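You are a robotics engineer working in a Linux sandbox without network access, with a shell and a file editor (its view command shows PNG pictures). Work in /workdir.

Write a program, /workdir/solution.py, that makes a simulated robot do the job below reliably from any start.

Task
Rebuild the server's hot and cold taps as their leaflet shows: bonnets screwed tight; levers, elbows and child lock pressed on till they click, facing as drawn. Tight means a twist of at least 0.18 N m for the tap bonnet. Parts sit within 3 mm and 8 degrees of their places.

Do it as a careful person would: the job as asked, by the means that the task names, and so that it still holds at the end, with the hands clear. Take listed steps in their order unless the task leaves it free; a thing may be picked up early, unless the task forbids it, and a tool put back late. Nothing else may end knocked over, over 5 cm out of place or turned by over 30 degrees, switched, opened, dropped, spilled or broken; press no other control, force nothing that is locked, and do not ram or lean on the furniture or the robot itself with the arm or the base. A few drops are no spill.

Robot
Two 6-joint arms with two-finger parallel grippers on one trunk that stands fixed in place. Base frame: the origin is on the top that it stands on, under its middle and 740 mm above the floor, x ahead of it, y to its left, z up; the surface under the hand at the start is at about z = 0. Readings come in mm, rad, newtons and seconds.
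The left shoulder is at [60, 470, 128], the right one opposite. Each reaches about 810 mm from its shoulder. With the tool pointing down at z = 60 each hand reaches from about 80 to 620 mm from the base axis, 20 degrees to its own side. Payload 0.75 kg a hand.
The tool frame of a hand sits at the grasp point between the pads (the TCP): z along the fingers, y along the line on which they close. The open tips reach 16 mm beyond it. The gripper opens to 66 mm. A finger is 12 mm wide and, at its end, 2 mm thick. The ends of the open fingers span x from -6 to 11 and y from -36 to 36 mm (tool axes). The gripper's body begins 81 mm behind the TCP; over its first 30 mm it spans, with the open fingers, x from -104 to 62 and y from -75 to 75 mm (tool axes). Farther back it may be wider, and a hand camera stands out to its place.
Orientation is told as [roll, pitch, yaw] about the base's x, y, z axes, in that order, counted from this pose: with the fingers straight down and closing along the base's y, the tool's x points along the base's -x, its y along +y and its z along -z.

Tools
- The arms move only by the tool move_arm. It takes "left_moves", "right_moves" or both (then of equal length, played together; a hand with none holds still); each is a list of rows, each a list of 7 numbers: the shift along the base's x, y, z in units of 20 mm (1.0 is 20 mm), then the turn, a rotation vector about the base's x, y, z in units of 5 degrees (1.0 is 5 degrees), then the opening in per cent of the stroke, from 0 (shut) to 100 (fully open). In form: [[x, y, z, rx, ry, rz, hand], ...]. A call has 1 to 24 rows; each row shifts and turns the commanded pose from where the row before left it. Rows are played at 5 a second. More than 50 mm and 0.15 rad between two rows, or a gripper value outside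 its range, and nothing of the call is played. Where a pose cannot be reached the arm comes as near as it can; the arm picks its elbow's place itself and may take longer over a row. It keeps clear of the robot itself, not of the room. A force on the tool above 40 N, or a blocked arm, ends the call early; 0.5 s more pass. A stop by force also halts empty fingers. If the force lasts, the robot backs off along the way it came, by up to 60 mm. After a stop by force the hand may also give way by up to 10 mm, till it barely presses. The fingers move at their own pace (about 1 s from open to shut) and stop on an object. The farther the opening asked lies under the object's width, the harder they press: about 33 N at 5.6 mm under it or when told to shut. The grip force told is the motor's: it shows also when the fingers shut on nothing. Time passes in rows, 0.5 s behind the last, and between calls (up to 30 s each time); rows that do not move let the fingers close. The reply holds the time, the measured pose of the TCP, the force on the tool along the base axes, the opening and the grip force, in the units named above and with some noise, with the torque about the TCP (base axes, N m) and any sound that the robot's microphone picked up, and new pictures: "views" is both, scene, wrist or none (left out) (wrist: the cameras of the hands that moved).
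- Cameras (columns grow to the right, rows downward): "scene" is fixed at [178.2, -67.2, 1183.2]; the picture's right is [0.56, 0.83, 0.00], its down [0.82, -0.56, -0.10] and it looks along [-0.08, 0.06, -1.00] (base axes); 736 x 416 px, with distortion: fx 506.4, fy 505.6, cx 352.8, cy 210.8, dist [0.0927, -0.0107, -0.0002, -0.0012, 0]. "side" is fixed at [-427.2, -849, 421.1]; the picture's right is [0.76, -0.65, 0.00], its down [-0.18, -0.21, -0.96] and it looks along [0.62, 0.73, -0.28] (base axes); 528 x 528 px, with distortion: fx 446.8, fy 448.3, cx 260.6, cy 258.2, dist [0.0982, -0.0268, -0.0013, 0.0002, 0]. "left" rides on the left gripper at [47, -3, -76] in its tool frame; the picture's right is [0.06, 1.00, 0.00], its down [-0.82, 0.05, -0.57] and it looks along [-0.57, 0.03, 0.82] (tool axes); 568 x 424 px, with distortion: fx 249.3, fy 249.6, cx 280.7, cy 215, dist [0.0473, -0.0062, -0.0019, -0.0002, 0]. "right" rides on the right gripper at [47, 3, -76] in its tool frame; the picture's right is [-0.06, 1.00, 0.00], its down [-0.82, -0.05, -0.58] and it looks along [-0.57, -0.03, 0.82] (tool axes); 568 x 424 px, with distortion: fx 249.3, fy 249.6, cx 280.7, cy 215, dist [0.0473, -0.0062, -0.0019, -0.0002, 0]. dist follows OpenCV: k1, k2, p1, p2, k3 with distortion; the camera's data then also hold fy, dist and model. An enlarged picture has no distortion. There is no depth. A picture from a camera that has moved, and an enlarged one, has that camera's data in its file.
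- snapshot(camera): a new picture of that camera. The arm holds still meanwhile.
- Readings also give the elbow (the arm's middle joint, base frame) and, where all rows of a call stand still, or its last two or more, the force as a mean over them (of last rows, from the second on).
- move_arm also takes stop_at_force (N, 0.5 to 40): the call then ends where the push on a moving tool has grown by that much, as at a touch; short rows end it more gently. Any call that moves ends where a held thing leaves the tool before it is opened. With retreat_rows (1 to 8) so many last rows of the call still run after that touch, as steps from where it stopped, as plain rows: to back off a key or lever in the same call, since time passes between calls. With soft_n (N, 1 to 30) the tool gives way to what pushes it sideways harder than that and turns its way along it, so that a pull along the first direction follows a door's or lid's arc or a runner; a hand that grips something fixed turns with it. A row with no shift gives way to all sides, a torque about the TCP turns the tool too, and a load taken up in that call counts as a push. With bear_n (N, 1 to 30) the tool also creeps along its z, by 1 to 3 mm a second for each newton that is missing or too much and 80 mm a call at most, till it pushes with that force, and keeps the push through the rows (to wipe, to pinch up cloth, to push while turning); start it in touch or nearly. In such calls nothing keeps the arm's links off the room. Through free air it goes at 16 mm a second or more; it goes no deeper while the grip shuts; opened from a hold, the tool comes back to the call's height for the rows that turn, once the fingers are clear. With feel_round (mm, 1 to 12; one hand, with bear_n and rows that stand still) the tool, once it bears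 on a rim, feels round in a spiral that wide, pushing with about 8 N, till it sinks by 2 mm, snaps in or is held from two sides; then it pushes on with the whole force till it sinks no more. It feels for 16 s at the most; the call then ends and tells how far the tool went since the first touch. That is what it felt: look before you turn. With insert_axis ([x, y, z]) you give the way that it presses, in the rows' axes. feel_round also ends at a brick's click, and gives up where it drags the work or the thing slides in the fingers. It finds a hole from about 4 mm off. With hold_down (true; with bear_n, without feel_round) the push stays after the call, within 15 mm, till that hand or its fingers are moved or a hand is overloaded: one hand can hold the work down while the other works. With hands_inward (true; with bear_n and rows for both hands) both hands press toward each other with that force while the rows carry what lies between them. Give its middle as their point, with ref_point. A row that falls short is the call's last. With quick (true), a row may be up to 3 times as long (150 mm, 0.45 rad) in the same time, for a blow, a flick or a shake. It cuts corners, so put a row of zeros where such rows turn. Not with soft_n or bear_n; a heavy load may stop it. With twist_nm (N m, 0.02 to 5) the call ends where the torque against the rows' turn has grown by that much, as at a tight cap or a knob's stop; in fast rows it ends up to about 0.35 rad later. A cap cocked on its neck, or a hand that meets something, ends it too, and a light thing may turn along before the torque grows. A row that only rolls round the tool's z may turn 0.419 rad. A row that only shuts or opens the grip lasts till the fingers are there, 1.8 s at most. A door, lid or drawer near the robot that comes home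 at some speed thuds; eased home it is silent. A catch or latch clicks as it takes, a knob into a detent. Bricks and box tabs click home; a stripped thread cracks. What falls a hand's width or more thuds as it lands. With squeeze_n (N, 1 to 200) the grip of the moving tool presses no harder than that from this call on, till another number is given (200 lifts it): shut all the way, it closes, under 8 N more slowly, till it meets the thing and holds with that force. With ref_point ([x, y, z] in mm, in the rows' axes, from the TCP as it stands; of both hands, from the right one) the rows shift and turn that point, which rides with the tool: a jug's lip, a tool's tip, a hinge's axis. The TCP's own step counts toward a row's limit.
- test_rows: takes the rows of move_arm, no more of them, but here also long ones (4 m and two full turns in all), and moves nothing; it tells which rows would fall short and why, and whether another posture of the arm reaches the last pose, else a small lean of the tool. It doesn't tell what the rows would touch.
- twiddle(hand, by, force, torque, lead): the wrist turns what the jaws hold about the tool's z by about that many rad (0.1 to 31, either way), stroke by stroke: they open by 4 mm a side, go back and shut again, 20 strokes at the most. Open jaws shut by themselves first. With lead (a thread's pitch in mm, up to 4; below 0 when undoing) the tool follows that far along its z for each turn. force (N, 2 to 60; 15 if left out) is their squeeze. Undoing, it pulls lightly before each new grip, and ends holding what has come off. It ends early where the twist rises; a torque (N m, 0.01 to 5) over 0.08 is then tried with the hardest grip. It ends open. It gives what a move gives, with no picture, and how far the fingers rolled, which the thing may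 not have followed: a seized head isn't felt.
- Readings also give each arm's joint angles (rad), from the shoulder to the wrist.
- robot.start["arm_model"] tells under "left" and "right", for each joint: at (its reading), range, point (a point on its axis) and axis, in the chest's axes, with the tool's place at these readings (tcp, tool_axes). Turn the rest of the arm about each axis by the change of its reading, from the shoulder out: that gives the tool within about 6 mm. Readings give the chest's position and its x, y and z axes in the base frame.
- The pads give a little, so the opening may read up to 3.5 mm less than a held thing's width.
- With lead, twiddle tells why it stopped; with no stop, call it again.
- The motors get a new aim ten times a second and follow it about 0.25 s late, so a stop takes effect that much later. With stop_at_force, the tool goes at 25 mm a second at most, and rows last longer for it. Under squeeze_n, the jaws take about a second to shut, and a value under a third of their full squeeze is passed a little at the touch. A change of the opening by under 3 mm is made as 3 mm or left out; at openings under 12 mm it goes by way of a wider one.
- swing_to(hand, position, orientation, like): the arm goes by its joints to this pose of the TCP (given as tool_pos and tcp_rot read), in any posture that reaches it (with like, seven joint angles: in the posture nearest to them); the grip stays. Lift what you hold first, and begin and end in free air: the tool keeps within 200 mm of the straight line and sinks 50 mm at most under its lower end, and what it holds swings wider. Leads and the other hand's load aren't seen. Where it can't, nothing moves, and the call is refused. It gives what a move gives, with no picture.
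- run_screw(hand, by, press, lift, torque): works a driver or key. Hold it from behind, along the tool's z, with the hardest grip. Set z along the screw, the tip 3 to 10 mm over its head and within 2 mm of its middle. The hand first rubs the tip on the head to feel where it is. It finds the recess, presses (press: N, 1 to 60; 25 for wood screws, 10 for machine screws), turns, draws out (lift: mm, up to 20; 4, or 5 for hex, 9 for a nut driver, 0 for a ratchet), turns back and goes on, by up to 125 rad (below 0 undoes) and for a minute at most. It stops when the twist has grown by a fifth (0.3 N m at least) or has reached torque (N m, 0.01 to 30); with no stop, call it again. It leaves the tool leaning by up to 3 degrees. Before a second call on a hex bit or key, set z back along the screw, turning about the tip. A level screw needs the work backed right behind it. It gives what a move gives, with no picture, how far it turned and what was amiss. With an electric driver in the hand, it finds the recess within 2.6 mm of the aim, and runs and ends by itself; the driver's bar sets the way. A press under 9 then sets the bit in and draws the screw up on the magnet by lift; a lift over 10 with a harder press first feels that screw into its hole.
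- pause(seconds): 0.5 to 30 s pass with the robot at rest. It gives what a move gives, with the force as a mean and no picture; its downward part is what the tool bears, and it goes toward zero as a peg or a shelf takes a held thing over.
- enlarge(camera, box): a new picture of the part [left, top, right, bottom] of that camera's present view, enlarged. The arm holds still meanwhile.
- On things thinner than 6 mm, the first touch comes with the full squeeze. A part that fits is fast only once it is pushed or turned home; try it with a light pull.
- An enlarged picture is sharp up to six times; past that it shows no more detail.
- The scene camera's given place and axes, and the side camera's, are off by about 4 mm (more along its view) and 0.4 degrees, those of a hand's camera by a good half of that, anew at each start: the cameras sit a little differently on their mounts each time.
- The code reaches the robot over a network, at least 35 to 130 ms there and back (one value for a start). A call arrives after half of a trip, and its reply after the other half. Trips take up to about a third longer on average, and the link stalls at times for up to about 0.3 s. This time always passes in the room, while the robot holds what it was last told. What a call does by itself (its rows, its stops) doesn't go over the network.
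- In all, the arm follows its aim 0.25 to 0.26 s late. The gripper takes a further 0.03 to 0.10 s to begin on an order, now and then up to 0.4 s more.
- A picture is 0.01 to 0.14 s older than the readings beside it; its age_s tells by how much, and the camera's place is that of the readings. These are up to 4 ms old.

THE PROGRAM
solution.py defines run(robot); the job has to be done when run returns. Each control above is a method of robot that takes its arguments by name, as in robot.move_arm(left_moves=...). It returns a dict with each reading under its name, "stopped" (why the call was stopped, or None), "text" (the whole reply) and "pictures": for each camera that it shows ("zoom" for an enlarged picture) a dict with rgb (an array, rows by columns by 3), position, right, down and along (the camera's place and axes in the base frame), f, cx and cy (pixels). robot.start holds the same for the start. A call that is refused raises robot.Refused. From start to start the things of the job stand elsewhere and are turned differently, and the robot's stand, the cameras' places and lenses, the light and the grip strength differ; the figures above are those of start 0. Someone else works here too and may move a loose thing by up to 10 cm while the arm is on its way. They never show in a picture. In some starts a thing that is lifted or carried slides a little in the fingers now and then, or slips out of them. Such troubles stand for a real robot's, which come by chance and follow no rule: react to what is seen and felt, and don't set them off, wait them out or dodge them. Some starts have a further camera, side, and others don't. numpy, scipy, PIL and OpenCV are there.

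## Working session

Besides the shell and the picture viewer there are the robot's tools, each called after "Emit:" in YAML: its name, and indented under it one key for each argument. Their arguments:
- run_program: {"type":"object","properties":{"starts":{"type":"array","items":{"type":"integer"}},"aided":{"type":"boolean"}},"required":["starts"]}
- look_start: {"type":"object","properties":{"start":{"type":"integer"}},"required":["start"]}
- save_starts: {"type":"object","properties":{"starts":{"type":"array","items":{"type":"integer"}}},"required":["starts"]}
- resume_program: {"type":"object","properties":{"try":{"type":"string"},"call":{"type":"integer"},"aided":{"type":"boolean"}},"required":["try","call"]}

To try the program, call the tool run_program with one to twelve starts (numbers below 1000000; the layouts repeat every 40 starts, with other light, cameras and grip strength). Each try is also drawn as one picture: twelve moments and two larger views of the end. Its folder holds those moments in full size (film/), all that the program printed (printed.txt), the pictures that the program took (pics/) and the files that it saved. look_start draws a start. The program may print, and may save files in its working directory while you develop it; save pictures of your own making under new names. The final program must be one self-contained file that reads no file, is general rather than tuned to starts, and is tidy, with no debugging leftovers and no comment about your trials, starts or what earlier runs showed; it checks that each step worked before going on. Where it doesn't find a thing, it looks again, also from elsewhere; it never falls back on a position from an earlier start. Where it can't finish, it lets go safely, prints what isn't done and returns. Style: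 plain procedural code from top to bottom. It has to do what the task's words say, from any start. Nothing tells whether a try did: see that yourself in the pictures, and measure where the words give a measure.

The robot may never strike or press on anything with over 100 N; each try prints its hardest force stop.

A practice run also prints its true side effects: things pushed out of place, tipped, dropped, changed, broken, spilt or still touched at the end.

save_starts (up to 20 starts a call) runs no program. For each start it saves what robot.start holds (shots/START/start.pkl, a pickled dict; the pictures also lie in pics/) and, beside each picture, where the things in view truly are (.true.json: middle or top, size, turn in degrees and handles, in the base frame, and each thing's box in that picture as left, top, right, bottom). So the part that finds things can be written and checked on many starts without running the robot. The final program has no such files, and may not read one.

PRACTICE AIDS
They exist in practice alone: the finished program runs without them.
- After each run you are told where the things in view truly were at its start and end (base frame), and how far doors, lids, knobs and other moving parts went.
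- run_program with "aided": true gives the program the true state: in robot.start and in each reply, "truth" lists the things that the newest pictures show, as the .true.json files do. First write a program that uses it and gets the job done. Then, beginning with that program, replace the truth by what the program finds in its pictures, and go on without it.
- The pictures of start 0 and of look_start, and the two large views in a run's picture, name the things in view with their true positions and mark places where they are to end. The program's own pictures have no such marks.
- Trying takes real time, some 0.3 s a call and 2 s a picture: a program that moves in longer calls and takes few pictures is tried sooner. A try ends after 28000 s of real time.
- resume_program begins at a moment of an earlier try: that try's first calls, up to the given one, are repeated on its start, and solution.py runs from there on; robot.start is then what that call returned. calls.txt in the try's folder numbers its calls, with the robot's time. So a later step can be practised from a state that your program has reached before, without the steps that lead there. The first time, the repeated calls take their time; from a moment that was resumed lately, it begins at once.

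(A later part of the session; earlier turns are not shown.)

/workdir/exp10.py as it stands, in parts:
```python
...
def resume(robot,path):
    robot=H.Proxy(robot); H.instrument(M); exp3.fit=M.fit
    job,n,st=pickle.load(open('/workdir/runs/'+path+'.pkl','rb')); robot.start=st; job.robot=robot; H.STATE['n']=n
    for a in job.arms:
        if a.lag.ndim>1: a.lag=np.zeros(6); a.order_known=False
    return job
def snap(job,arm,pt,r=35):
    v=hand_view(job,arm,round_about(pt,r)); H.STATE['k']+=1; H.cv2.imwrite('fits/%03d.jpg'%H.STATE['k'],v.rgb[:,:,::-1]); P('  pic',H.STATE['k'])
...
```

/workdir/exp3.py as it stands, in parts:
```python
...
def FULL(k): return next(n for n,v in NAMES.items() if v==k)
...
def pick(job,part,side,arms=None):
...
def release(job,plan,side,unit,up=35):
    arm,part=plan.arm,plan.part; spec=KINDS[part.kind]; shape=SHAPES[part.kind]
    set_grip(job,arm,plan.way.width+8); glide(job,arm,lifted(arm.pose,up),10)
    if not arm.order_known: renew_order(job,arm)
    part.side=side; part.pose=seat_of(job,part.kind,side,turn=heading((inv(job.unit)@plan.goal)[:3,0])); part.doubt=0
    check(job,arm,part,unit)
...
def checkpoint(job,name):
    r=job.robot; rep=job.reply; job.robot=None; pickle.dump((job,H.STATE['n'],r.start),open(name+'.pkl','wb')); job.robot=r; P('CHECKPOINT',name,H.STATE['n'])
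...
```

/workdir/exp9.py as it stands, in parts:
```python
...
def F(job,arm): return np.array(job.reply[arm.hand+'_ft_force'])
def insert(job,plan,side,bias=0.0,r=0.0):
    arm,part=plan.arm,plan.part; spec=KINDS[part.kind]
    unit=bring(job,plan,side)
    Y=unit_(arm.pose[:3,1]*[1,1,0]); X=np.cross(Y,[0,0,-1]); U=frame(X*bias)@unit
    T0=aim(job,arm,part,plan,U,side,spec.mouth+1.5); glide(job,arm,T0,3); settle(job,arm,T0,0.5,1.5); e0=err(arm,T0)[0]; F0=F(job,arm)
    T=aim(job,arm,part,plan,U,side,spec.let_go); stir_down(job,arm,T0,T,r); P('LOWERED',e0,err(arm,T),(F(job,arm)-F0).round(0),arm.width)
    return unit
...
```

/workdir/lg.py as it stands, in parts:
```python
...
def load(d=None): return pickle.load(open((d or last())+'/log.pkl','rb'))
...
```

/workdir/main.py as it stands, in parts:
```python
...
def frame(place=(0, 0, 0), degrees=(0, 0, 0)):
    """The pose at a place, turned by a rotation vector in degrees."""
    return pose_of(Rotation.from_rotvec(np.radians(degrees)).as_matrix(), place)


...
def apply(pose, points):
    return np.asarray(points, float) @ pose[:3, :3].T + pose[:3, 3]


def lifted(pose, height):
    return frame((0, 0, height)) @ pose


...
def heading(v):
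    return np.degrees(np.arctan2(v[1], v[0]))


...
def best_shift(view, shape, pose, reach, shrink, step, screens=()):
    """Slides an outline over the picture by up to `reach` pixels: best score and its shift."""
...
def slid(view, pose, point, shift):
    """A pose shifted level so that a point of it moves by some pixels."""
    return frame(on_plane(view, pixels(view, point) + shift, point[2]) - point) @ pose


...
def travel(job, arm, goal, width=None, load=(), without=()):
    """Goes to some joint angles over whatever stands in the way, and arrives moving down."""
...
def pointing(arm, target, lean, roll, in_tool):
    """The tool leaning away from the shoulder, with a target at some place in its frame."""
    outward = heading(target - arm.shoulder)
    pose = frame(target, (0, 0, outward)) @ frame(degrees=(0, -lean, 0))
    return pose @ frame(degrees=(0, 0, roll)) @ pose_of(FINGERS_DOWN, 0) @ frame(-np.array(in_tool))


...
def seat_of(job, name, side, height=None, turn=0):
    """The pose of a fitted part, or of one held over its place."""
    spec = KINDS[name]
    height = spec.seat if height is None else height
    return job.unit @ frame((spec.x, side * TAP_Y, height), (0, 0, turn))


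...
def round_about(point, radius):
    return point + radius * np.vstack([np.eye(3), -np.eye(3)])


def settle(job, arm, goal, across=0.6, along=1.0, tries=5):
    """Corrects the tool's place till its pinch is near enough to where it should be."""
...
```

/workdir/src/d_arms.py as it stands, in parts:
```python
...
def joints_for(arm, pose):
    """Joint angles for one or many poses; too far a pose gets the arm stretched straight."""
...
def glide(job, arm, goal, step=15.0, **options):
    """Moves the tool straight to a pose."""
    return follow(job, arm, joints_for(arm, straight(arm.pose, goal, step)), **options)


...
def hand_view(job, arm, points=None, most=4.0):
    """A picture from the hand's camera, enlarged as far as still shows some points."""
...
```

```bash
cd /workdir && cat src/h_*.py src/i_*.py build.py harness.py
```

```text
# ---------------------------------------------------------------------------------- planning

ROOM_FOR_FINGERS = 11.0


def seat_of(job, name, side, height=None, turn=0):
    """The pose of a fitted part, or of one held over its place."""
    spec = KINDS[name]
    height = spec.seat if height is None else height
    return job.unit @ frame((spec.x, side * TAP_Y, height), (0, 0, turn))


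def top_of(shape, pose):
    return max(apply(pose @ p.at, p.middle)[2] + np.abs((pose @ p.at)[2, :3]) @ p.half
               for p in shape)


def ways_to_hold(part):
    """Grips from above with a level closing line: the tool's poses in the part's frame."""
    ways = []
    for point, width, turns in KINDS[part.kind].holds:
        for turn in turns:
            start = frame(point, (0, 0, turn))
            if abs((part.pose @ start)[2, 1]) > 0.2:
                continue
            for lean in np.arange(-180, 180, 7.5):
                grip = start @ frame(degrees=(0, lean, 0)) @ pose_of(FINGERS_DOWN, 0) @ frame(-PINCH)
                if (part.pose @ grip)[2, 2] < -0.55:
                    ways.append(Record(grip=grip, width=width, lean=lean, point=point))
    return ways


def posture_costs(job, arm, poses, width, without, rise):
    """How awkward it is to come down to some tool poses; infinite where it can't be done."""
    low, high = joints_for(arm, poses), joints_for(arm, lifted(poses, rise))
    costs = np.full(len(poses), np.inf)
    ok = in_range(arm, low) & in_range(arm, high) & (high[:, 2] > 0.42)
    if ok.any():
        low, high = low[ok], high[ok]
        room = clearance(job, arm, np.vstack([low, (low + high) / 2, high]), width, without)
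        room = room.reshape(3, -1)
        lean = angle_between(poses[ok, :3, 2], [0, 0, -1])
        cost = ((lean / 35) ** 2 + (low[:, 5] / 2.2) ** 2 + (low[:, 3] / 1.0) ** 2
                + (np.maximum(0.8 - high[:, 2], 0) / 0.3) ** 2
                + np.maximum(low[:, 4] - 1.95, 0) * 3
                + 1.5 * np.exp(-np.maximum(room[0], 0) / 3)
                + 1.5 * np.exp(-np.maximum(room[2], 0) / 6))
        costs[ok] = np.where(room.min(0) > 0, cost, np.inf)
    return costs


def plan_move(job, arm, part, goals, extra, rise):
    """The best grip on a part from which the arm can bring it to one of some poses."""
    ways = ways_to_hold(part)
    for width in {way.width for way in ways}:
        alike = [way for way in ways if way.width == width]
        poses = part.pose @ np.array([way.grip for way in alike])
        above = top_of(SHAPES[part.kind], part.pose) + 25 - apply(part.pose, alike[0].point)[2]
        costs = posture_costs(job, arm, poses, width + ROOM_FOR_FINGERS, [part], above)
        for way, cost in zip(alike, costs):
            way.cost = cost
    best, tried = Record(cost=np.inf), set()
    for way in sorted(ways, key=lambda way: way.cost):
        if way.cost >= best.cost:
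            break
        if KINDS[part.kind].round and way.lean in tried:
            continue
        tried.add(way.lean)
        under = [thing for thing in job.things if thing is part]
        costs = way.cost + extra + posture_costs(job, arm, goals @ way.grip, way.width + 7, under, rise)
        if costs.min() < best.cost:
            best = Record(cost=costs.min(), arm=arm, part=part, way=way, goal=goals[costs.argmin()],
                          pick_cost=way.cost)
    return best


def plan_fitting(job, part, side, arms):
    spec = KINDS[part.kind]
    turns = np.arange(-180, 180, 15)
    goals = np.array([seat_of(job, part.kind, side, spec.let_go, turn) for turn in turns])
    extra = np.where(spec.round | (turns == 0), 0, 2.5 + np.abs(turns) / 90)
    rise = max(spec.mouth, 108 * (part.kind == "ring")) + 12 - spec.let_go
    return min((plan_move(job, arm, part, goals, extra, rise) for arm in arms),
               key=lambda plan: plan.cost)


# ---------------------------------------------------------------------------------- handling

def middle_of(shape):
    corners = np.vstack([apply(p.at, p.middle + p.half * np.array([[1], [-1]])) for p in shape])
    return (corners.min(0) + corners.max(0)) / 2


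def round_about(point, radius):
    return point + radius * np.vstack([np.eye(3), -np.eye(3)])


def settle(job, arm, goal, across=0.6, along=1.0, tries=5):
    """Corrects the tool's place till its pinch is near enough to where it should be."""
    for _ in range(tries):
        error = apply(arm.pose, PINCH) - apply(goal, PINCH)
        if norm(error[:2]) < across and abs(error[2]) < along:
            return True
        if not glide(job, arm, goal, 6.0):
            break
    return False


def look_at_part(job, arm, part, reach):
    """Fits a loose part in a close picture; it keeps its height and its way up."""
    shape = SHAPES[part.kind]
    middle = apply(part.pose, middle_of(shape))
    view = hand_view(job, arm, round_about(middle, 28 + reach))
    scale = view.f / norm(middle - view.pose[:3, 3])
    trials = []
    for turn in (0,) if KINDS[part.kind].round and part.pose[2, 2] > 0.9 else range(-18, 19, 6):
        pose = frame(middle, (0, 0, turn)) @ frame(-middle) @ part.pose
        score, shift = best_shift(view, shape, pose, reach * scale, max(1, round(scale / 2)), 1.0)
        trials.append((score, slid(view, pose, middle, shift)))
    pose = max(trials, key=lambda trial: trial[0])[1]
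    return fit(view, shape, pose, frame(apply(pose, middle_of(shape))), (4, 4, 2, 0.6, 0.6, 6),
               step=0.6)


def held_shape(arm, part):
    """Rubber is flattened between the fingers."""
    spec = KINDS[part.kind]
    share = min(arm.width / spec.holds[0][1], 1.0) if spec.soft else 1.0
    return placed(SHAPES[part.kind], inv(part.held) @ np.diag([1, share, 1, 1]) @ part.held)


def look_in_hand(arm, part, view, screens=(), touched=False):
    """Fits the held part anew. It may have slid between the pads, or swung about them."""
    shape, about = held_shape(arm, part), arm.pose @ frame(PINCH)
    widths = (9, 6, 4, 2.5, 1.5, 1, 1)
    found = fit(view, shape, arm.pose @ part.held, about, (1, 0.3, 1, 1.5, 3, 1.5), None, widths,
                0.6, screens)
    if touched and found.quality < 0.85 * part.quality:
        scale = view.f / norm(about[:3, 3] - view.pose[:3, 3])
        trials = []
        for swing in range(-32, 33, 8):
            for depth in (-4, 0, 4):
                pose = about @ frame((0, 0, depth), (0, swing, 0)) @ frame(-PINCH) @ part.held
                score, shift = best_shift(view, shape, pose, 4 * scale, 3, 1.0, screens)
                trials.append((score, swung(view, pose, about[:3, 3], shift)))
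        for _, pose in sorted(trials, key=lambda trial: -trial[0])[:3]:
            other = fit(view, shape, pose, about, (2, 0.6, 2.5, 2, 5, 2), None, widths, 0.6, screens)
            if other.quality > found.quality + 0.05:
                found = other
    if found.quality > 0.35:
        part.held, part.quality = inv(arm.pose) @ found.pose, (part.quality + found.quality) / 2
    return found


def stir_down(job, arm, start, goal, radius, rows=20):
    """Lowers the tool in small circles, so that the held part's edge doesn't stick on a rim."""
    share = np.arange(1, rows + 1) / rows
    angle, size = np.arange(rows) * 2 * np.pi / 5, radius * np.minimum(1, 2 * (1 - share))
    places = start[:3, 3] + np.outer(share, goal[:3, 3] - start[:3, 3])
    places[:, :2] += size[:, None] * np.c_[np.cos(angle), np.sin(angle)]
    path = joints_for(arm, pose_of(np.tile(goal[:3, :3], (rows, 1, 1)), places))
    return follow(job, arm, path, free=False)
import glob,sys
def build(out='/workdir/main.py'):
    open(out,'w').write(''.join(open(f).read() for f in sorted(glob.glob('/workdir/src/[a-z]_*.py'))).rstrip()+'\n')
if __name__=='__main__': build(*sys.argv[1:])
"""dev only: logging proxy + monkeypatches"""
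import sys,os,pickle,time,traceback,json
os.environ.setdefault('OMP_NUM_THREADS','1'); os.environ.setdefault('OPENBLAS_NUM_THREADS','1')
import numpy as np, cv2
cv2.setNumThreads(1)
np.set_printoptions(precision=2,suppress=True,linewidth=220)
OUT=None; STATE=dict(n=0,k=0,t=0,truth=None,dir='.')
def P(*a):
    print('%6.1f #%d'%(STATE['t'],STATE['n']),*a,file=OUT,flush=True)
def extra(r): return [l for l in r['text'].split('\n') if l and not l.startswith(('stops so far','left_','right_','chest','time','left joints','right joints'))]
def strip(r):
    e=dict(r); e['pictures']={c:{k:v for k,v in p.items() if k!='rgb'} for c,p in r.get('pictures',{}).items()}; return e
class Proxy:
    def __init__(s,robot):
        global OUT
        s._r=robot; s.start=robot.start; s.Refused=robot.Refused; OUT=open('out.txt','w'); s._f=open('calls.pkl','wb')
        STATE['truth']=robot.start.get('truth'); pickle.dump(('start',{},robot.start),s._f)
    def __getattr__(s,name):
        def call(**kw):
            STATE['n']+=1
            try: r=getattr(s._r,name)(**kw)
            except s.Refused as e:
                P('REFUSED',name,e); pickle.dump((name,kw,str(e)),s._f); s._f.flush(); STATE['n']-=0; raise
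            e=strip(r)
            for c,p in r.get('pictures',{}).items(): e['pictures'][c]['png']=cv2.imencode('.png',p['rgb'],[cv2.IMWRITE_PNG_COMPRESSION,1])[1].tobytes()
            pickle.dump((name,kw,e),s._f); s._f.flush()
            STATE['t']=r.get('time',STATE['t'])
            if r.get('truth'): STATE['truth']=r['truth']
            if name not in('enlarge','snapshot'):
                x=extra(r)
                if x or r.get('stopped'): P('  <%s>'%name,{k:v for k,v in kw.items() if 'moves' not in k and k not in('like','position','orientation')},' | '.join(x).replace('; the commanded pose is now the measured one',' [cmd=meas]').replace('(the readings are from after the stop)',''))
            return r
        return call
def read_calls(d):
    f=open(d+'/calls.pkl','rb')
    while True:
        try: yield pickle.load(f)
        except EOFError: return
def unpng(r):
    for p in r.get('pictures',{}).values():
        if 'png' in p: p['rgb']=cv2.imdecode(np.frombuffer(p['png'],np.uint8),1)
    return r
class Diverged(BaseException): pass
class Replay:
    class Refused(Exception): pass
    def __init__(s,d,out=sys.stdout):
        global OUT
        OUT=out; s._it=read_calls(d); s.start=next(s._it)[2]; STATE['truth']=s.start.get('truth')
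    def __getattr__(s,name):
        def call(**kw):
            STATE['n']+=1
            try: n,k,r=next(s._it)
            except StopIteration: raise Diverged('end')
            if n!=name: raise Diverged(f"call {STATE['n']}: {name} vs logged {n}")
            if isinstance(r,str): raise s.Refused(r)
            STATE['t']=r.get('time',STATE['t'])
            if r.get('truth'): STATE['truth']=r['truth']
            return unpng(r)
        return call
def draw(M,view,shape,pose,screens=(),col=(0,255,0),im=None,step=1.5):
    if im is None:
        im=np.ascontiguousarray(view.rgb[:,:,::-1]); m=cv2.morphologyEx(view.mask,cv2.MORPH_GRADIENT,np.ones((2,2),np.uint8)); im[m>0]=(255,120,0)
    pts,_=M.outline(view,shape,pose,step,screens)
    for x,y in M.pixels(view,M.apply(pose,pts)): cv2.circle(im,(int(x*8),int(y*8)),6,col,-1,cv2.LINE_AA,3)
    return im
def instrument(M,save=True):
    fit=M.fit; os.makedirs(STATE['dir']+'/fits',exist_ok=True)
    def fit2(view,shape,pose,about,spread,*a,**k):
        f=fit(view,shape,pose,about,spread,*a,**k)
        name=next((n for n,s in M.SHAPES.items() if len(s)==len(shape) and s[0].half is shape[0].__dict__.get('half')),'unit' if shape is M.UNIT else 'other')
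        if STATE.get('quiet'): return f
        d=M.six_of(np.linalg.inv(about)@f.pose@np.linalg.inv(pose)@about); STATE['k']+=1
        P('  fit%d'%STATE['k'],name,'q%.2f'%f.quality,'n',f.count,'d',d[:3].round(1),np.degrees(d[3:]).round(1),'at',f.pose[:3,3].round(1))
        if save: cv2.imwrite(STATE['dir']+'/fits/%03d.jpg'%STATE['k'],draw(M,view,shape,f.pose,k.get('screens',())),[cv2.IMWRITE_JPEG_QUALITY,88])
        return f
    M.fit=fit2
def truth(name,near=None):
    t=[t for t in STATE['truth'] or [] if name in t['name']]
    if near is not None: t.sort(key=lambda t:np.linalg.norm(np.array(t['centre'])-near))
    return t
```

```bash
cd /workdir && cat exp1.py exp3.py exp4.py
```

```text
import sys; sys.path.insert(0,'/workdir')
import harness as H, main as M, numpy as np, pickle
from harness import P
from main import Record,frame
def setup(robot):
    st=robot.start
    job=Record(robot=robot,arms=[M.make_arm(st,h) for h in M.HANDS],things=[],unit=None)
    M.take_readings(job,st)
    for arm in job.arms: M.measure_mount(arm,M.make_view(st['pictures'][arm.hand]))
    v=M.make_view(st['pictures']['scene']); T=frame((260,10,0))
    sc,sh=M.best_shift(v,M.UNIT,T,75,1,4); T=M.slid(v,T,(T@M.UNIT_MIDDLE)[:3,3],sh)
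    job.unit=M.fit(v,M.UNIT,T,T@M.UNIT_MIDDLE,(15,15,.1,.01,.01,5),widths=(2,1.5,1,1),step=2.5).pose
    adj=M.adjust
    def adj2(*a):
        r=adj(*a); P('adjust',np.degrees([a.offsets for a in job.arms]).round(2).tolist(),job.unit[:3,3],M.heading(job.unit[:3,0]).round(2),'res',np.abs(r).max(1)); return r
    M.adjust=adj2
    return job
def run(robot):
    robot=H.Proxy(robot); H.instrument(M); job=setup(robot)
    for arm in job.arms: M.park(job,arm)
    P(M.calibrate(job))
    arm=job.arms[1]
    for i,(x,y,z,yaw) in enumerate([(300,-300,100,0),(300,-250,90,0),(200,-300,90,40),(100,-200,90,80)]):
        T=frame((x,y,z),(0,0,yaw))@M.pose_of(M.FINGERS_DOWN,0); M.travel(job,arm,M.joints_for(arm,T))
        for k in range(4):
            e=M.six_of(M.inv(T)@arm.pose); P('err',e[:3],np.degrees(e[3:]),(arm.lag*1000).T.round(1).tolist())
            if k==1: T=M.lifted(T,-15)
            M.glide(job,arm,T,8)
    r=robot.test_rows(right_moves=[[-4,8,-3,0,0,0,100]]); P(r.keys(),r['text'])
    r=robot.test_rows(right_moves=[[0,0,1,0,0,0,100]]); P(r['text'])
import sys; sys.path.insert(0,'/workdir')
import harness as H, main as M, numpy as np, pickle, json, glob, os
from harness import P
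from main import *
from exp1 import setup
NAMES={'valve cup':'cup','valve stem':'stem','valve spring':'spring','sealing ring':'ring','tap bonnet':'bonnet','inlet elbow':'elbow','red tap lever':'red lever','blue tap lever':'blue lever','child lock button':'lock','tap parts block':'block','tap leaflet':'leaflet'}
M.SHAPES['block']=[box((75,28,3),frame((0,0,3))),turned([(8,14),(19,14)],at=frame((48,0,0))),turned([(8,14),(19,14)],at=frame((-48,0,0)))]
M.SHAPES['leaflet']=[box((210,3,164),frame((0,0,133),(-36,0,0)))]
def truth_things(start):
    out=[]
    for f in glob.glob('/workdir/shots/%d/pics/*.true.json'%start):
        for t in json.load(open(f))['things']:
            if not any(o['name']==t['name'] and o['centre']==t['centre'] for o in out): out.append(t)
    return out
def to_thing(t):
    k=NAMES[t['name']]; c=np.array(t['centre']); T=frame((c[0],c[1],t['foot_top_z'][0]),(0,0,t['yaw']))
    if 'lever' in k: T=T@frame(degrees=(0,0,90))@frame((20.5,0,0))
    return Record(kind=k,pose=T,doubt=2.0,side=None,centre=c)
def TT(name,near):
    t=H.truth(name,near)[:1]
    return [(x['centre'],x['yaw'],x['tilt'],x['foot_top_z']) for x in t]
def FULL(k): return next(n for n,v in NAMES.items() if v==k)
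def sided(job,P0,k=6):
    st=job.robot.start['pictures']['side']; v=make_view(st)
    p=take_picture(job,'side',v,pixels(v,round_about(P0,45)),k)
    H.STATE['k']+=1; H.cv2.imwrite('fits/%03d.jpg'%H.STATE['k'],p['rgb'][:,:,::-1]); P('  side pic',H.STATE['k'])
def err(arm,goal):
    e=apply(arm.pose,PINCH)-apply(goal,PINCH); return e.round(1),round(float(np.degrees(norm(six_of(inv(goal)@arm.pose)[3:]))),1)
def pick(job,part,side,arms=None):
    plan=plan_fitting(job,part,side,arms or job.arms)
    if plan.cost==np.inf: P('NO PLAN',part.kind); return None
    arm=plan.arm; take_turn(job,arm); shape=SHAPES[part.kind]; spec=KINDS[part.kind]
    P('==',part.kind,side,arm.hand,'cost %.1f %.1f'%(plan.cost,plan.pick_cost),'lean',plan.way.lean,joints_for(arm,part.pose@plan.way.grip),joints_for(arm,plan.goal@plan.way.grip))
    up=top_of(shape,part.pose)+22-apply(part.pose,plan.way.point)[2]
    travel(job,arm,joints_for(arm,lifted(part.pose@plan.way.grip,up)),STROKE)
    f=look_at_part(job,arm,part,14); part.pose=f.pose
    goal=part.pose@plan.way.grip
    arm.opening=plan.way.width+ROOM_FOR_FINGERS
    glide(job,arm,lifted(goal,up-14)); P('over',*err(arm,lifted(goal,up-14)))
    f=look_at_part(job,arm,part,4); part.pose=f.pose; goal=part.pose@plan.way.grip
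    glide(job,arm,lifted(goal,1.5),6); P('down',*err(arm,goal)); settle(job,arm,goal,0.8,1.0); P('settled',*err(arm,goal))
    set_grip(job,arm,0,squeeze_n=spec.squeeze); P('grip',arm.width,job.reply[arm.hand+'_gripper_force'],*err(arm,goal))
    part.held=inv(arm.pose)@part.pose; part.held[1,3]-=apply(part.held,plan.way.point)[1]
    glide(job,arm,lifted(arm.pose,30),8); P('lifted',arm.width,job.reply[arm.hand+'_gripper_force'])
    view=hand_view(job,arm,round_about(apply(arm.pose@part.held,middle_of(shape)),30)); part.quality=.75; look_in_hand(arm,part,view)
    P('truth',TT(FULL(part.kind),arm.pose[:3,3]),'est',apply(arm.pose@part.held,middle_of(shape)).round(1))
    return plan
def aim(job,arm,part,plan,unit,side,height):
    spec=KINDS[part.kind]; turn=heading((inv(job.unit)@plan.goal)[:3,0])
    T=unit@frame((spec.x,side*TAP_Y,height),(0,0,turn))@inv(part.held)
    if spec.round:
        d=heading((plan.goal@plan.way.grip)[:3,1])-heading(T[:3,1]); T=unit@frame((spec.x,side*TAP_Y,height),(0,0,turn+d))@inv(part.held)
    return T
def bring(job,plan,side):
    arm,part=plan.arm,plan.part; spec=KINDS[part.kind]; shape=SHAPES[part.kind]
    top=max(spec.mouth,108*(part.kind in('ring','bonnet')))
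    travel(job,arm,joints_for(arm,aim(job,arm,part,plan,job.unit,side,top+14)),load=load_balls(shape,part.held),without=[part])
    unit=job.unit
    for h in (top+14,spec.mouth+4):
        T=aim(job,arm,part,plan,unit,side,h)
        if h<top+10: glide(job,arm,T,6)
        P('at',h,*err(arm,T),arm.width)
        tap=apply(unit,(spec.x,side*TAP_Y,72))
        view=hand_view(job,arm,None if h>top+10 else np.vstack([round_about(tap,40),round_about(apply(arm.pose@part.held,middle_of(shape)),22)]))
        look_in_hand(arm,part,view)
        scr=placed(shape,arm.pose@part.held)+[p for t in job.things if t.side for p in placed(SHAPES[t.kind],t.pose)]
        f=fit(view,UNIT,job.unit,frame(tap),(3,3,1.5,.4,.4,.4),step=1.0,screens=scr); unit=f.pose
    return unit
def lower(job,plan,side,unit):
    arm,part=plan.arm,plan.part; spec=KINDS[part.kind]
    T=aim(job,arm,part,plan,unit,side,spec.mouth+2); glide(job,arm,T,3); P('mouth',*err(arm,T)); settle(job,arm,T,0.5,2.0); P('mouth',*err(arm,T),job.reply[arm.hand+'_ft_force'])
    T=aim(job,arm,part,plan,unit,side,spec.let_go); glide(job,arm,T,3,free=False); P('lowered',*err(arm,T),job.reply[arm.hand+'_ft_force'],arm.width)
def release(job,plan,side,unit,up=35):
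    arm,part=plan.arm,plan.part; spec=KINDS[part.kind]; shape=SHAPES[part.kind]
    set_grip(job,arm,plan.way.width+8); glide(job,arm,lifted(arm.pose,up),10)
    if not arm.order_known: renew_order(job,arm)
    part.side=side; part.pose=seat_of(job,part.kind,side,turn=heading((inv(job.unit)@plan.goal)[:3,0])); part.doubt=0
    check(job,arm,part,unit)
def check(job,arm,part,unit):
    shape=SHAPES[part.kind]; T=unit@inv(job.unit)@part.pose; mid=apply(T,middle_of(shape)); view=hand_view(job,arm,round_about(mid,35))
    scr=placed(UNIT,unit)+[p for t in job.things if t.side and t is not part for p in placed(SHAPES[t.kind],unit@inv(job.unit)@t.pose)]
    fit(view,shape,T,frame(mid),(1,1,4,2,2,5),screens=scr,step=.6)
    P('RESULT',part.kind,TT(FULL(part.kind),mid),'tap',apply(job.unit,(KINDS[part.kind].x,part.side*48,0))[:2].round(1))
    sided(job,mid)
def begin(robot,start):
    robot=H.Proxy(robot); H.instrument(M); g=globals(); g['fit']=M.fit
    job=setup(robot); job.things=[to_thing(t) for t in truth_things(start)]
    if not any(t.kind=='leaflet' for t in job.things) and start==0: job.things.append(Record(kind='leaflet',pose=frame((506,142,0),(0,0,-92)),doubt=8,side=None))
    for arm in job.arms: park(job,arm)
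    H.STATE['quiet']=1; calibrate(job); H.STATE['quiet']=0
    return job
def checkpoint(job,name):
    r=job.robot; rep=job.reply; job.robot=None; pickle.dump((job,H.STATE['n'],r.start),open(name+'.pkl','wb')); job.robot=r; P('CHECKPOINT',name,H.STATE['n'])
def both(job,name):
    parts=[t for t in job.things if t.kind==name and not t.side]; parts.sort(key=lambda t:-t.pose[1,3])
    return zip(parts,(HOT,COLD))
def run(robot):
    job=begin(robot,int(os.getcwd().split('start')[-1])%40)
    for name in ('cup','stem','spring','ring'):
        for part,side in both(job,name):
            plan=pick(job,part,side)
            if not plan: continue
            unit=bring(job,plan,side); lower(job,plan,side,unit); release(job,plan,side,unit)
        checkpoint(job,name)
from exp3 import *
def lying(t,up): return frame(t.centre*[1,1,0]+[0,0,9],(0,0,up[0]))@frame(degrees=(90*up[1],0,0))@frame((-10,0,-14))
def shots(job,arm,part,mid,specs,store):
    for lean,az,dist in specs:
        yaws=np.arange(-180,180,10) if az is None else az+np.array([0,10,-10,20,-20])
        Ts=np.array([frame(mid,(0,0,y))@frame(degrees=(0,-lean,0))@pose_of(FINGERS_DOWN,0)@frame((-3,0,-dist)) for y in yaws])
        c=posture_costs(job,arm,Ts,STROKE,[],15)
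        if c.min()==np.inf: P('skip',part.kind,lean,az); continue
        T=Ts[c.argmin()]; travel(job,arm,joints_for(arm,T),STROKE)
        v=hand_view(job,arm,round_about(mid,34 if 'lever' in part.kind else 24 if part.kind!='stem' else 30),most=5)
        store.append((part.kind,id(part),part.pose,H.STATE['n'],v.pose,v.mask))
        yield v
def run(robot):
    job=begin(robot,0); store=[]; L,R=job.arms
    checkpoint(job,'cal')
    def near(k,x,y): return min((t for t in job.things if t.kind==k),key=lambda t:norm(t.centre[:2]-[x,y]))
    items=[(L,near('cup',96,118)),(L,near('lock',0,0)),(L,near('blue lever',0,0)),(L,near('ring',232,350)),(L,near('spring',339,261)),(L,near('stem',361,198)),(L,near('elbow',350,362)),(R,near('ring',286,-285)),(R,near('stem',191,-127)),(R,near('bonnet',121,-113)),(R,near('red lever',0,0))]
    for arm,part in items:
        take_turn(job,arm); mid=part.centre+[4,3,0]; h=part.centre[2]*2 if part.kind!='ring' else 10
        d=h/2+36; specs=[(0,None,d),(-22,None,d),(38,None,d+5)]
        if part.kind in('elbow','red lever','blue lever'):
            a=heading(mid-arm.shoulder); specs+=[(25,a+70,d+5),(25,a-70,d+5),(-15,a+80,d)]
        for i,v in enumerate(shots(job,arm,part,mid,specs,store)):
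            if i==0:
                S=SHAPES[part.kind]; sc=v.f/130
                if part.kind=='elbow': c=[lying(part,(y,u)) for y in range(0,360,8) for u in (1,-1)]
                elif 'lever' in part.kind: c=[part.pose,frame(part.centre,(0,0,180))@frame(-part.centre)@part.pose]
                else: c=[part.pose]
                r=[best_shift(v,S,T,12*sc,3,1.5)+(T,) for T in c]; s,sh,T=max(r,key=lambda x:x[0]); T=slid(v,T,mid,sh)
                part.pose=M.fit(v,S,T,frame(mid),(4,4,.3,.2,.2,6)).pose; store[-1]=store[-1][:2]+(part.pose,)+store[-1][3:]
    pickle.dump(store,open('store.pkl','wb')); checkpoint(job,'shots')
    for arm,part in items:
        if part.kind not in('cup','lock','blue lever','bonnet'): continue
        other=R if arm is L else L; s=arm.side; spec=KINDS[part.kind]
        plan=plan_move(job,arm,part,part.pose[None],0,30); take_turn(job,arm); goal=part.pose@plan.way.grip
        travel(job,arm,joints_for(arm,lifted(goal,40)),plan.way.width+12); glide(job,arm,lifted(goal,12),8); glide(job,arm,lifted(goal,1),4); settle(job,arm,goal)
        set_grip(job,arm,0,squeeze_n=3 if part.kind=='cup' else 12); P(part.kind,'width',arm.width,job.reply[arm.hand+'_gripper_force']); glide(job,arm,lifted(goal,40),10)
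        v=hand_view(job,arm,round_about(apply(arm.pose,PINCH),25)); H.STATE['k']+=1; H.cv2.imwrite('fits/%03d.jpg'%H.STATE['k'],v.rgb[:,:,::-1]); P('held pic',H.STATE['k'],arm.width)
        p=np.array([220,s*60,330.]); travel(job,arm,joints_for(arm,pointing(arm,p,60,0,PINCH)))
        travel(job,other,joints_for(other,pointing(other,np.array([190,-s*110,235.]),85,0,PINCH)))
        v=hand_view(job,other,round_about(apply(arm.pose,PINCH+[0,0,8]),26),most=6); H.STATE['k']+=1; H.cv2.imwrite('fits/%03d.jpg'%H.STATE['k'],v.rgb[:,:,::-1]); P('under pic',H.STATE['k'])
        park(job,other); travel(job,arm,joints_for(arm,lifted(goal,40))); glide(job,arm,lifted(goal,10),8); glide(job,arm,goal,3); set_grip(job,arm,plan.way.width+12); glide(job,arm,lifted(goal,40),10)
```

```bash
cd /workdir && cat exp9.py exp10.py exp13.py exp14.py exp15.py sf.py mont.py
```

```text
from exp3 import *
import exp3
def F(job,arm): return np.array(job.reply[arm.hand+'_ft_force'])
def insert(job,plan,side,bias=0.0,r=0.0):
    arm,part=plan.arm,plan.part; spec=KINDS[part.kind]
    unit=bring(job,plan,side)
    Y=unit_(arm.pose[:3,1]*[1,1,0]); X=np.cross(Y,[0,0,-1]); U=frame(X*bias)@unit
    T0=aim(job,arm,part,plan,U,side,spec.mouth+1.5); glide(job,arm,T0,3); settle(job,arm,T0,0.5,1.5); e0=err(arm,T0)[0]; F0=F(job,arm)
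    T=aim(job,arm,part,plan,U,side,spec.let_go); stir_down(job,arm,T0,T,r); P('LOWERED',e0,err(arm,T),(F(job,arm)-F0).round(0),arm.width)
    return unit
unit_=M.unit
def run(robot):
    S=int(os.getcwd().split('start')[-1])
    job=begin(robot,S%40); KINDS['cup'].squeeze=5
    for name in ('cup','stem','spring'):
        for part,side in both(job,name):
            plan=pick(job,part,side)
            if not plan: continue
            u=insert(job,plan,side,*{'cup':(.7,1.2)}.get(name,(0,0.6))); release(job,plan,side,u)
    checkpoint(job,'springs')
from exp9 import *
def resume(robot,path):
    robot=H.Proxy(robot); H.instrument(M); exp3.fit=M.fit
    job,n,st=pickle.load(open('/workdir/runs/'+path+'.pkl','rb')); robot.start=st; job.robot=robot; H.STATE['n']=n
    for a in job.arms:
        if a.lag.ndim>1: a.lag=np.zeros(6); a.order_known=False
    return job
def snap(job,arm,pt,r=35):
    v=hand_view(job,arm,round_about(pt,r)); H.STATE['k']+=1; H.cv2.imwrite('fits/%03d.jpg'%H.STATE['k'],v.rgb[:,:,::-1]); P('  pic',H.STATE['k'])
_sg=M.set_grip
def sg(job,arm,opening,**k):
    if k.get('squeeze_n')==200 and opening==0: opening=28
    return _sg(job,arm,opening,**k)
exp3.set_grip=sg
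def ring(job,part,side,low):
    plan=pick(job,part,side); arm=plan.arm; spec=KINDS['ring']
    u=bring(job,plan,side); F0=F(job,arm); tap=apply(u,(0,side*48,78))
    for h in (84,81,78,low):
        T=aim(job,arm,part,plan,u,side,h); glide(job,arm,T,2,free=h>83)
        if h==84: settle(job,arm,T,.5,1.5)
        snap(job,arm,tap,30); P('ring at',h,err(arm,T),(F(job,arm)-F0).round(0),arm.width,TT('sealing ring',tap))
    sided(job,tap)
    release(job,plan,side,u)
def run(robot):
    job=resume(robot,'018_start0/springs')
    for (part,side),low in zip(both(job,'ring'),(74,78)): ring(job,part,side,low)
    checkpoint(job,'rings')
from exp10 import *
from exp10 import _sg
exp3.set_grip=_sg
KINDS['ring'].let_go=76; KINDS['ring'].soft=False; KINDS['ring'].holds=[((0,0,-4.5),36.8,ALL_ROUND)]
def pick_ring(job,part,side):
    plan=plan_fitting(job,part,side,job.arms); arm=plan.arm; take_turn(job,arm); shape=SHAPES['ring']; w=35.35
    travel(job,arm,joints_for(arm,lifted(part.pose@plan.way.grip,28)),STROKE)
    for k in range(6):
        part.pose=look_at_part(job,arm,part,12).pose; goal=part.pose@plan.way.grip
        arm.opening=43; glide(job,arm,lifted(goal,12),8); glide(job,arm,lifted(goal,.5),4); settle(job,arm,goal,.7,1.2)
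        _sg(job,arm,w,squeeze_n=200); a=(arm.width,job.reply[arm.hand+'_gripper_force'])
        part.held=inv(arm.pose)@part.pose; part.held[1,3]=0
        if not glide(job,arm,lifted(goal,20),3): glide(job,arm,lifted(goal,20),3)
        view=hand_view(job,arm,round_about(apply(arm.pose,PINCH),30)); part.quality=.75
        f=M.fit(view,shape,arm.pose@part.held,arm.pose@frame(PINCH),(1,.5,3,2,3,1),None,(12,9,6,4,2.5,1.5,1,1),.6)
        P('RING',w,a,arm.width,TT('sealing ring',arm.pose[:3,3]),'held z',(inv(arm.pose)@f.pose)[2,3])
        if f.quality>.5: part.held=inv(arm.pose)@f.pose; return plan
        w+=-.15 if a[0]>35.8 else .1 if a[0]<35.6 else 0
        _sg(job,arm,50)
def ring(job,part,side,r):
    plan=pick_ring(job,part,side); arm=plan.arm
    u=insert(job,plan,side,0,r); tap=apply(u,(0,side*48,78)); snap(job,arm,tap,30); P(TT('sealing ring',tap))
    release(job,plan,side,u)
def run(robot):
    job=resume(robot,'018_start0/springs')
    for (part,side),r in zip(both(job,'ring'),(0,1)): ring(job,part,side,r)
    checkpoint(job,'rings')
from exp10 import *
from exp10 import _sg
exp3.set_grip=_sg
KINDS['ring'].seat=66
def TQ(job,arm): return job.reply[arm.hand+'_torque']
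def run(robot):
    job=resume(robot,'026_start0/rings'); spec=KINDS['bonnet']
    for (part,side),r in zip(both(job,'bonnet'),(0,1)):
        plan=pick(job,part,side,[job.arms[side<0]]); arm=plan.arm
        u=bring(job,plan,side); F0=F(job,arm); tap=apply(u,(0,side*48,88))
        for h in (90,86,82,78,75):
            T=aim(job,arm,part,plan,u,side,h); glide(job,arm,T,2,free=h>89)
            if h==90: settle(job,arm,T,.7,1.5)
            snap(job,arm,tap,30); P('bonnet at',h,err(arm,T),(F(job,arm)-F0).round(0),arm.width,TT('tap bonnet',tap))
        release(job,plan,side,u)
        checkpoint(job,'bonnet%d'%side)
        z=TT('tap bonnet',tap)[0][3][0]
        G=pointing(arm,apply(u,(0,side*48,z+9)),0,0,(1,0,14)); glide(job,arm,lifted(G,20),8); glide(job,arm,G,4); settle(job,arm,G,.7,1.5)
        for k in range(4):
            r=take_readings(job,job.robot.twiddle(hand=arm.hand,by=6.3,force=15,torque=.3,lead=2)); guess_order(arm)
            snap(job,arm,tap,30); P('twiddled',err(arm,G),arm.q.round(2),arm.width,TQ(job,arm),TT('tap bonnet',tap))
        glide(job,arm,lifted(arm.pose,40),8)
    checkpoint(job,'bonnets')
from exp14 import *
from exp10 import _sg
def screw(job,arm,part,u,side,z,force=12,twist=.3,n=6):
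    tap=apply(u,(0,side*48,0))
    at=lambda roll,h:pointing(arm,tap+[0,0,h],0,-np.degrees(roll),(2,0,14))
    def turn(a,b,h0,h1,step,**k):
        n=int(abs(a-b)/step)+1
        return follow(job,arm,joints_for(arm,np.array([at(r,h) for r,h in zip(np.linspace(a,b,n+1)[1:],np.linspace(h0,h1,n+1)[1:])])),**k)
    P(joints_for(arm,at(1,100)))
    travel(job,arm,joints_for(arm,at(-2.4,z+40)),46); glide(job,arm,at(-2.4,z+11),5)
    for k in range(n):
        settle(job,arm,at(-2.4,z+11),1,1.5); _sg(job,arm,0,squeeze_n=force); P('grip',arm.width,job.reply[arm.hand+'_gripper_force'],TQ(job,arm))
        for a,b in((-2.4,-.8),(-.8,.8),(.8,2.4)):
            ok=turn(a,b,z+10.5,z+10,.135,free=False,twist_nm=twist); z-=.5; snap(job,arm,tap+[0,0,90],30)
            P('  turned',ok,arm.q[5].round(2),(joints_for(arm,arm.order)[5]-arm.q[5]+arm.offsets[5]).round(3),(apply(arm.pose,(2,0,14))-tap).round(1),F(job,arm),TQ(job,arm),TT('tap bonnet',tap))
            if not ok: break
        r=arm.q[5]; _sg(job,arm,46)
        if not ok: break
        turn(r,-2.4,z+11,z+11,.135)
    return at,turn,z
def run(robot):
    job=resume(robot,'027_start0/bonnet1'); arm=job.arms[0]; part=[t for t in job.things if t.kind=='bonnet' and t.side][0]
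    at,turn,z=screw(job,arm,part,job.unit,1,77)
    checkpoint(job,'tight')
    r=arm.q[5]; turn(r,-2,z+11,z+11,.135); settle(job,arm,at(-2,z+11),1,1.5); _sg(job,arm,0,squeeze_n=200); tap=apply(job.unit,(0,48,88))
    for k in range(22):
        turn(-2+.02*k,-2+.02*k+.02,z+11,z+11,.1,free=False); snap(job,arm,tap,30)
        P('  creep',arm.q[5].round(3),(joints_for(arm,arm.order)[5]-arm.q[5]+arm.offsets[5]).round(3),TQ(job,arm),TT('tap bonnet',tap))
    _sg(job,arm,46)
import sys,cv2
from mont import montage
d=sys.argv[1]; d=d if '/' in d else 'runs/'+d
ks=[int(k) for k in sys.argv[2].split(',')]
montage([cv2.imread(f'{d}/fits/{k:03d}.jpg') for k in ks],'tmp/a.png',int(sys.argv[3]) if len(sys.argv)>3 else 3,float(sys.argv[4]) if len(sys.argv)>4 else 1,ks)
import sys, cv2, numpy as np
def montage(files, out, cols=3, scale=1.0, labels=None):
    ims=[]
    for i,f in enumerate(files):
        im=cv2.imread(f) if isinstance(f,str) else f
        if scale!=1: im=cv2.resize(im,None,fx=scale,fy=scale,interpolation=cv2.INTER_AREA if scale<1 else cv2.INTER_CUBIC)
        im=im.copy()
        if labels: cv2.putText(im,str(labels[i]),(4,16),cv2.FONT_HERSHEY_SIMPLEX,0.55,(0,0,0),3); cv2.putText(im,str(labels[i]),(4,16),cv2.FONT_HERSHEY_SIMPLEX,0.55,(0,255,255),1)
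        ims.append(im)
    h=max(i.shape[0] for i in ims); w=max(i.shape[1] for i in ims)
    rows=(len(ims)+cols-1)//cols
    M=np.zeros((rows*h,cols*w,3),np.uint8)
    for k,im in enumerate(ims):
        r,c=divmod(k,cols); M[r*h:r*h+im.shape[0],c*w:c*w+im.shape[1]]=im
    cv2.imwrite(out,M)
```

View /workdir/start0/pics/000_scene.png

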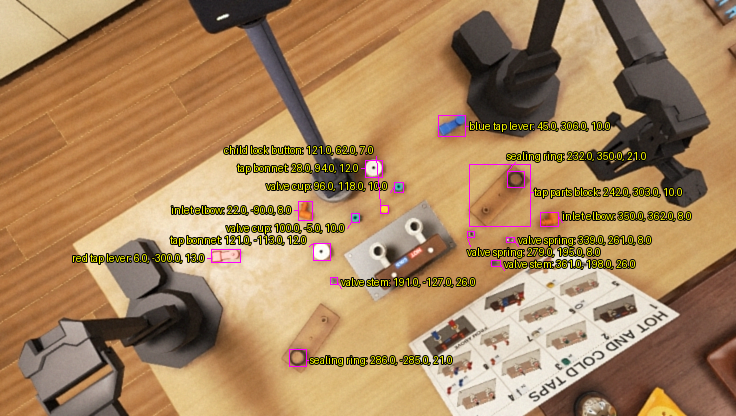

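View /workdir/start0/pics/000_side.png

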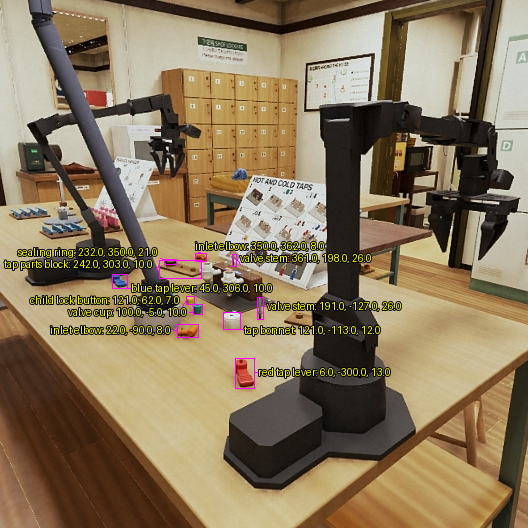

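```bash
cd /workdir && ls runs/028_start0 runs/027_start0 shots/0 shots/0/pics && python -c "
import json
d=json.load(open('shots/0/pics/'+[f for f in __import__('os').listdir('shots/0/pics') if 'scene' in f and 'true' in f][0]))
print(d.keys())
for t in d['things']: print(t)
for k in d:
    if k!='things': print(k,d[k])
"; ls pics | head -30
```

```text
runs/027_start0:
bonnet-1.pkl
bonnet1.pkl
bonnets.pkl
calls.pkl
calls.txt
film
film.png
fits
out.txt
pics
printed.txt
solution.py

runs/028_start0:
calls.pkl
calls.txt
film
film.png
fits
out.txt
pics
printed.txt
solution.py
tight.pkl

shots/0:
pics
start.pkl

shots/0/pics:
000_left.json
000_left.png
000_left.true.json
000_right.json
000_right.png
000_right.true.json
000_scene.json
000_scene.png
000_scene.true.json
000_side.json
000_side.png
000_side.true.json
dict_keys(['time_s', 'things'])
{'name': 'valve cup', 'centre': [96.0, 118.0, 10.0], 'size': [20.0, 20.0, 20.0], 'yaw': -171.0, 'tilt': 0, 'foot_top_z': [0.0, 20.0], 'box': [394, 182, 403, 192]}
{'name': 'valve stem', 'centre': [361.0, 198.0, 26.0], 'size': [14.0, 14.0, 52.0], 'yaw': 149.0, 'tilt': 0, 'foot_top_z': [0.0, 52.0], 'box': [491, 260, 500, 266]}
{'name': 'valve spring', 'centre': [339.0, 261.0, 8.0], 'size': [14.0, 14.0, 16.0], 'yaw': 134.0, 'tilt': 0, 'foot_top_z': [0.0, 16.0], 'box': [506, 237, 514, 242]}
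{'name': 'sealing ring', 'centre': [232.0, 350.0, 21.0], 'size': [37.0, 37.0, 5.0], 'yaw': -78.0, 'tilt': 0, 'foot_top_z': [18.0, 23.0], 'box': [507, 171, 524, 187]}
{'name': 'valve cup', 'centre': [100.0, -5.0, 10.0], 'size': [20.0, 20.0, 20.0], 'yaw': 144.0, 'tilt': 0, 'foot_top_z': [0.0, 20.0], 'box': [351, 213, 359, 222]}
{'name': 'valve stem', 'centre': [191.0, -127.0, 26.0], 'size': [14.0, 14.0, 52.0], 'yaw': -122.0, 'tilt': 0, 'foot_top_z': [0.0, 52.0], 'box': [330, 277, 337, 284]}
{'name': 'valve spring', 'centre': [279.0, 195.0, 8.0], 'size': [14.0, 14.0, 16.0], 'yaw': -139.0, 'tilt': 0, 'foot_top_z': [0.0, 16.0], 'box': [467, 231, 474, 237]}
{'name': 'sealing ring', 'centre': [286.0, -285.0, 21.0], 'size': [37.0, 37.0, 5.0], 'yaw': -69.0, 'tilt': 0, 'foot_top_z': [18.0, 23.0], 'box': [289, 349, 306, 366]}
{'name': 'tap bonnet', 'centre': [28.0, 94.0, 12.0], 'size': [37.0, 37.0, 23.0], 'yaw': 93.0, 'tilt': 0, 'foot_top_z': [0.0, 23.0], 'box': [365, 160, 382, 177]}
{'name': 'red tap lever', 'centre': [6.0, -300.0, 13.0], 'size': [26.0, 63.0, 26.0], 'yaw': -27.0, 'tilt': 0, 'foot_top_z': [0.0, 26.0], 'box': [211, 249, 240, 262]}
{'name': 'inlet elbow', 'centre': [350.0, 362.0, 8.0], 'size': [18.0, 38.0, 28.0], 'yaw': -113.0, 'tilt': 90, 'foot_top_z': [-3.0, 19.0], 'box': [540, 212, 558, 226]}
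{'name': 'tap bonnet', 'centre': [121.0, -113.0, 12.0], 'size': [37.0, 37.0, 23.0], 'yaw': -75.0, 'tilt': 0, 'foot_top_z': [0.0, 23.0], 'box': [313, 243, 330, 260]}
{'name': 'blue tap lever', 'centre': [45.0, 306.0, 10.0], 'size': [26.0, 63.0, 19.0], 'yaw': -4.0, 'tilt': 0, 'foot_top_z': [0.0, 19.0], 'box': [438, 115, 465, 136]}
{'name': 'inlet elbow', 'centre': [22.0, -90.0, 8.0], 'size': [18.0, 38.0, 28.0], 'yaw': 131.0, 'tilt': 90, 'foot_top_z': [-3.0, 19.0], 'box': [298, 201, 312, 220]}
{'name': 'child lock button', 'centre': [121.0, 62.0, 7.0], 'size': [18.0, 18.0, 14.0], 'yaw': 55.0, 'tilt': 0, 'foot_top_z': [0.0, 14.0], 'box': [380, 205, 388, 213]}
{'name': 'tap parts block', 'centre': [242.0, 303.0, 10.0], 'size': [150.0, 56.0, 20.0], 'yaw': -78.0, 'tilt': 0, 'foot_top_z': [0.0, 21.0], 'box': [469, 164, 530, 226]}
time_s 0.0
```

```bash
cd /workdir && cat > exp16.py <<'E'
from exp14 import *
from exp10 import _sg
def lying(c,yaw,up): return frame((c[0],c[1],8.8),(0,0,yaw))@frame(degrees=(90*up,0,0))@frame(degrees=(0,0,-5.3*up))@frame((-10,0,-14))@frame((0,up*0,0))
def find_elbow(job,arm,part):
    mid=part.centre+[4,3,0]; S=SHAPES['elbow']
    part.pose=lying(mid,0,1); part.doubt=8
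    travel(job,arm,joints_for(arm,pointing(arm,mid,0,0,(3,0,60))),STROKE)
    v=hand_view(job,arm,round_about(mid,40)); sc=v.f/140
    r=[best_shift(v,S,T,12*sc,3,1.5)+(T,) for T in [lying(mid,y,u) for y in range(0,360,8) for u in (1,-1)]]
    s,sh,T=max(r,key=lambda x:x[0]); T=slid(v,T,mid,sh)
    part.pose=M.fit(v,S,T,frame(mid),(4,4,2,.5,.5,6)).pose; part.doubt=2; P(part.pose)
def press(job,arm,name,pt,opening,roll,depths):
    G=lambda h:pointing(arm,pt+[0,0,h],0,roll,(3.7,0,16))
    travel(job,arm,joints_for(arm,G(25)),opening); glide(job,arm,G(4),4); settle(job,arm,G(4),.7,1.5); F0=F(job,arm)
    for d in depths:
        ok=glide(job,arm,G(-d),2,free=False); snap(job,arm,pt,35)
        P('press',d,ok,(apply(arm.pose,(3.7,0,16))-pt).round(1),(F(job,arm)-F0).round(0),TT(FULL(name),pt))
        if 'click' in job.reply['text'] or not ok: break
    glide(job,arm,G(30),6); snap(job,arm,pt,35); P('after',TT(FULL(name),pt))
def run(robot):
    job=resume(robot,'028_start0/tight'); L,R=job.arms
    glide(job,L,lifted(L.pose,50),8)
    for t in job.things:
        if t.kind=='bonnet' and t.side: t.pose=seat_of(job,'bonnet',1,71)
    part=max((t for t in job.things if t.kind=='elbow'),key=lambda t:t.centre[1])
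    find_elbow(job,L,part)
    plan=pick(job,part,HOT,[L]); P('turn',heading((inv(job.unit)@plan.goal)[:3,0]))
    u=insert(job,plan,HOT,0,.6); release(job,plan,HOT,u)
    checkpoint(job,'elbow')
    press(job,L,'elbow',apply(u,(62,48,95)),0,0,(1,3,5,8,11,14,18,22))
    checkpoint(job,'elbowed')
    part=next(t for t in job.things if t.kind=='red lever')
    plan=pick(job,part,HOT,[R]); P('turn',heading((inv(job.unit)@plan.goal)[:3,0]))
    u=insert(job,plan,HOT,0,.6); release(job,plan,HOT,u)
    checkpoint(job,'lever')
E
echo "from exp16 import run" > /tmp/x; cat solution.py; sed -i 's/exp15/exp16/' solution.py
```

```text
import sys; sys.path.insert(0,"/workdir")
from exp15 import run
```

Emit:
resume_program:
  try: "028_start0"
  call: 293
  aided: true

```text
start 0: the program ran to its end; ended at 552 s after 83 calls; force stops 0; side effects: none; picture: runs/029_start0/film.png
truly, at the start (base frame, mm): valve cup middle [96.0, 118.0, 10.0], turned -171.0 degrees; valve stem middle [361.0, 198.0, 26.0], turned 149.0 degrees; valve spring middle [339.0, 261.0, 8.0], turned 134.0 degrees; sealing ring middle [232.0, 350.0, 21.0], turned -78.0 degrees; valve cup middle [100.0, -5.0, 10.0], turned 144.0 degrees; valve stem middle [191.0, -127.0, 26.0], turned -122.0 degrees; valve spring middle [279.0, 195.0, 8.0], turned -139.0 degrees; sealing ring middle [286.0, -285.0, 21.0], turned -69.0 degrees; tap bonnet middle [28.0, 94.0, 12.0], turned 93.0 degrees; red tap lever middle [6.0, -300.0, 13.0], turned -27.0 degrees; inlet elbow middle [350.0, 362.0, 8.0], turned -113.0 degrees; tap bonnet middle [121.0, -113.0, 12.0], turned -75.0 degrees; blue tap lever middle [45.0, 306.0, 10.0], turned -4.0 degrees; inlet elbow middle [22.0, -90.0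, 8.0], turned 131.0 degrees; child lock button middle [121.0, 62.0, 7.0], turned 55.0 degrees; tap parts block middle [242.0, 303.0, 10.0], turned -78.0 degrees
truly, at the end (base frame, mm): valve stem middle [192.0, 88.0, 82.0], turned 121.0 degrees; sealing ring middle [192.0, 88.0, 69.0], turned -120.0 degrees; valve cup middle [192.0, -8.0, 60.0], turned 113.0 degrees; valve stem middle [192.0, -8.0, 82.0], turned -120.0 degrees; valve spring middle [193.0, -7.0, 81.0], turned -165.0 degrees; sealing ring middle [192.0, -8.0, 69.0], turned -30.0 degrees; tap bonnet middle [192.0, 88.0, 83.0], turned 76.0 degrees; red tap lever middle [171.0, 89.0, 108.0], turned -91.0 degrees; inlet elbow middle [247.0, 95.0, 79.0], turned 43.0 degrees; tap bonnet middle [121.0, -113.0, 12.0], turned -75.0 degrees; blue tap lever middle [45.0, 306.0, 10.0], turned -4.0 degrees; inlet elbow middle [22.0, -90.0, 8.0], turned 131.0 degrees; child lock button middle [121.0, 62.0, 7.0], turned 55.0 degrees; tap parts block middle [242.0, 303.0, 10.0], turned -78.0 degrees; tap leaflet middle [506.0, 142.0, 133.0], turned -92.0 degrees; tap parts block middle [269.0, -240.0, 10.0], turned -69.0 degrees
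```

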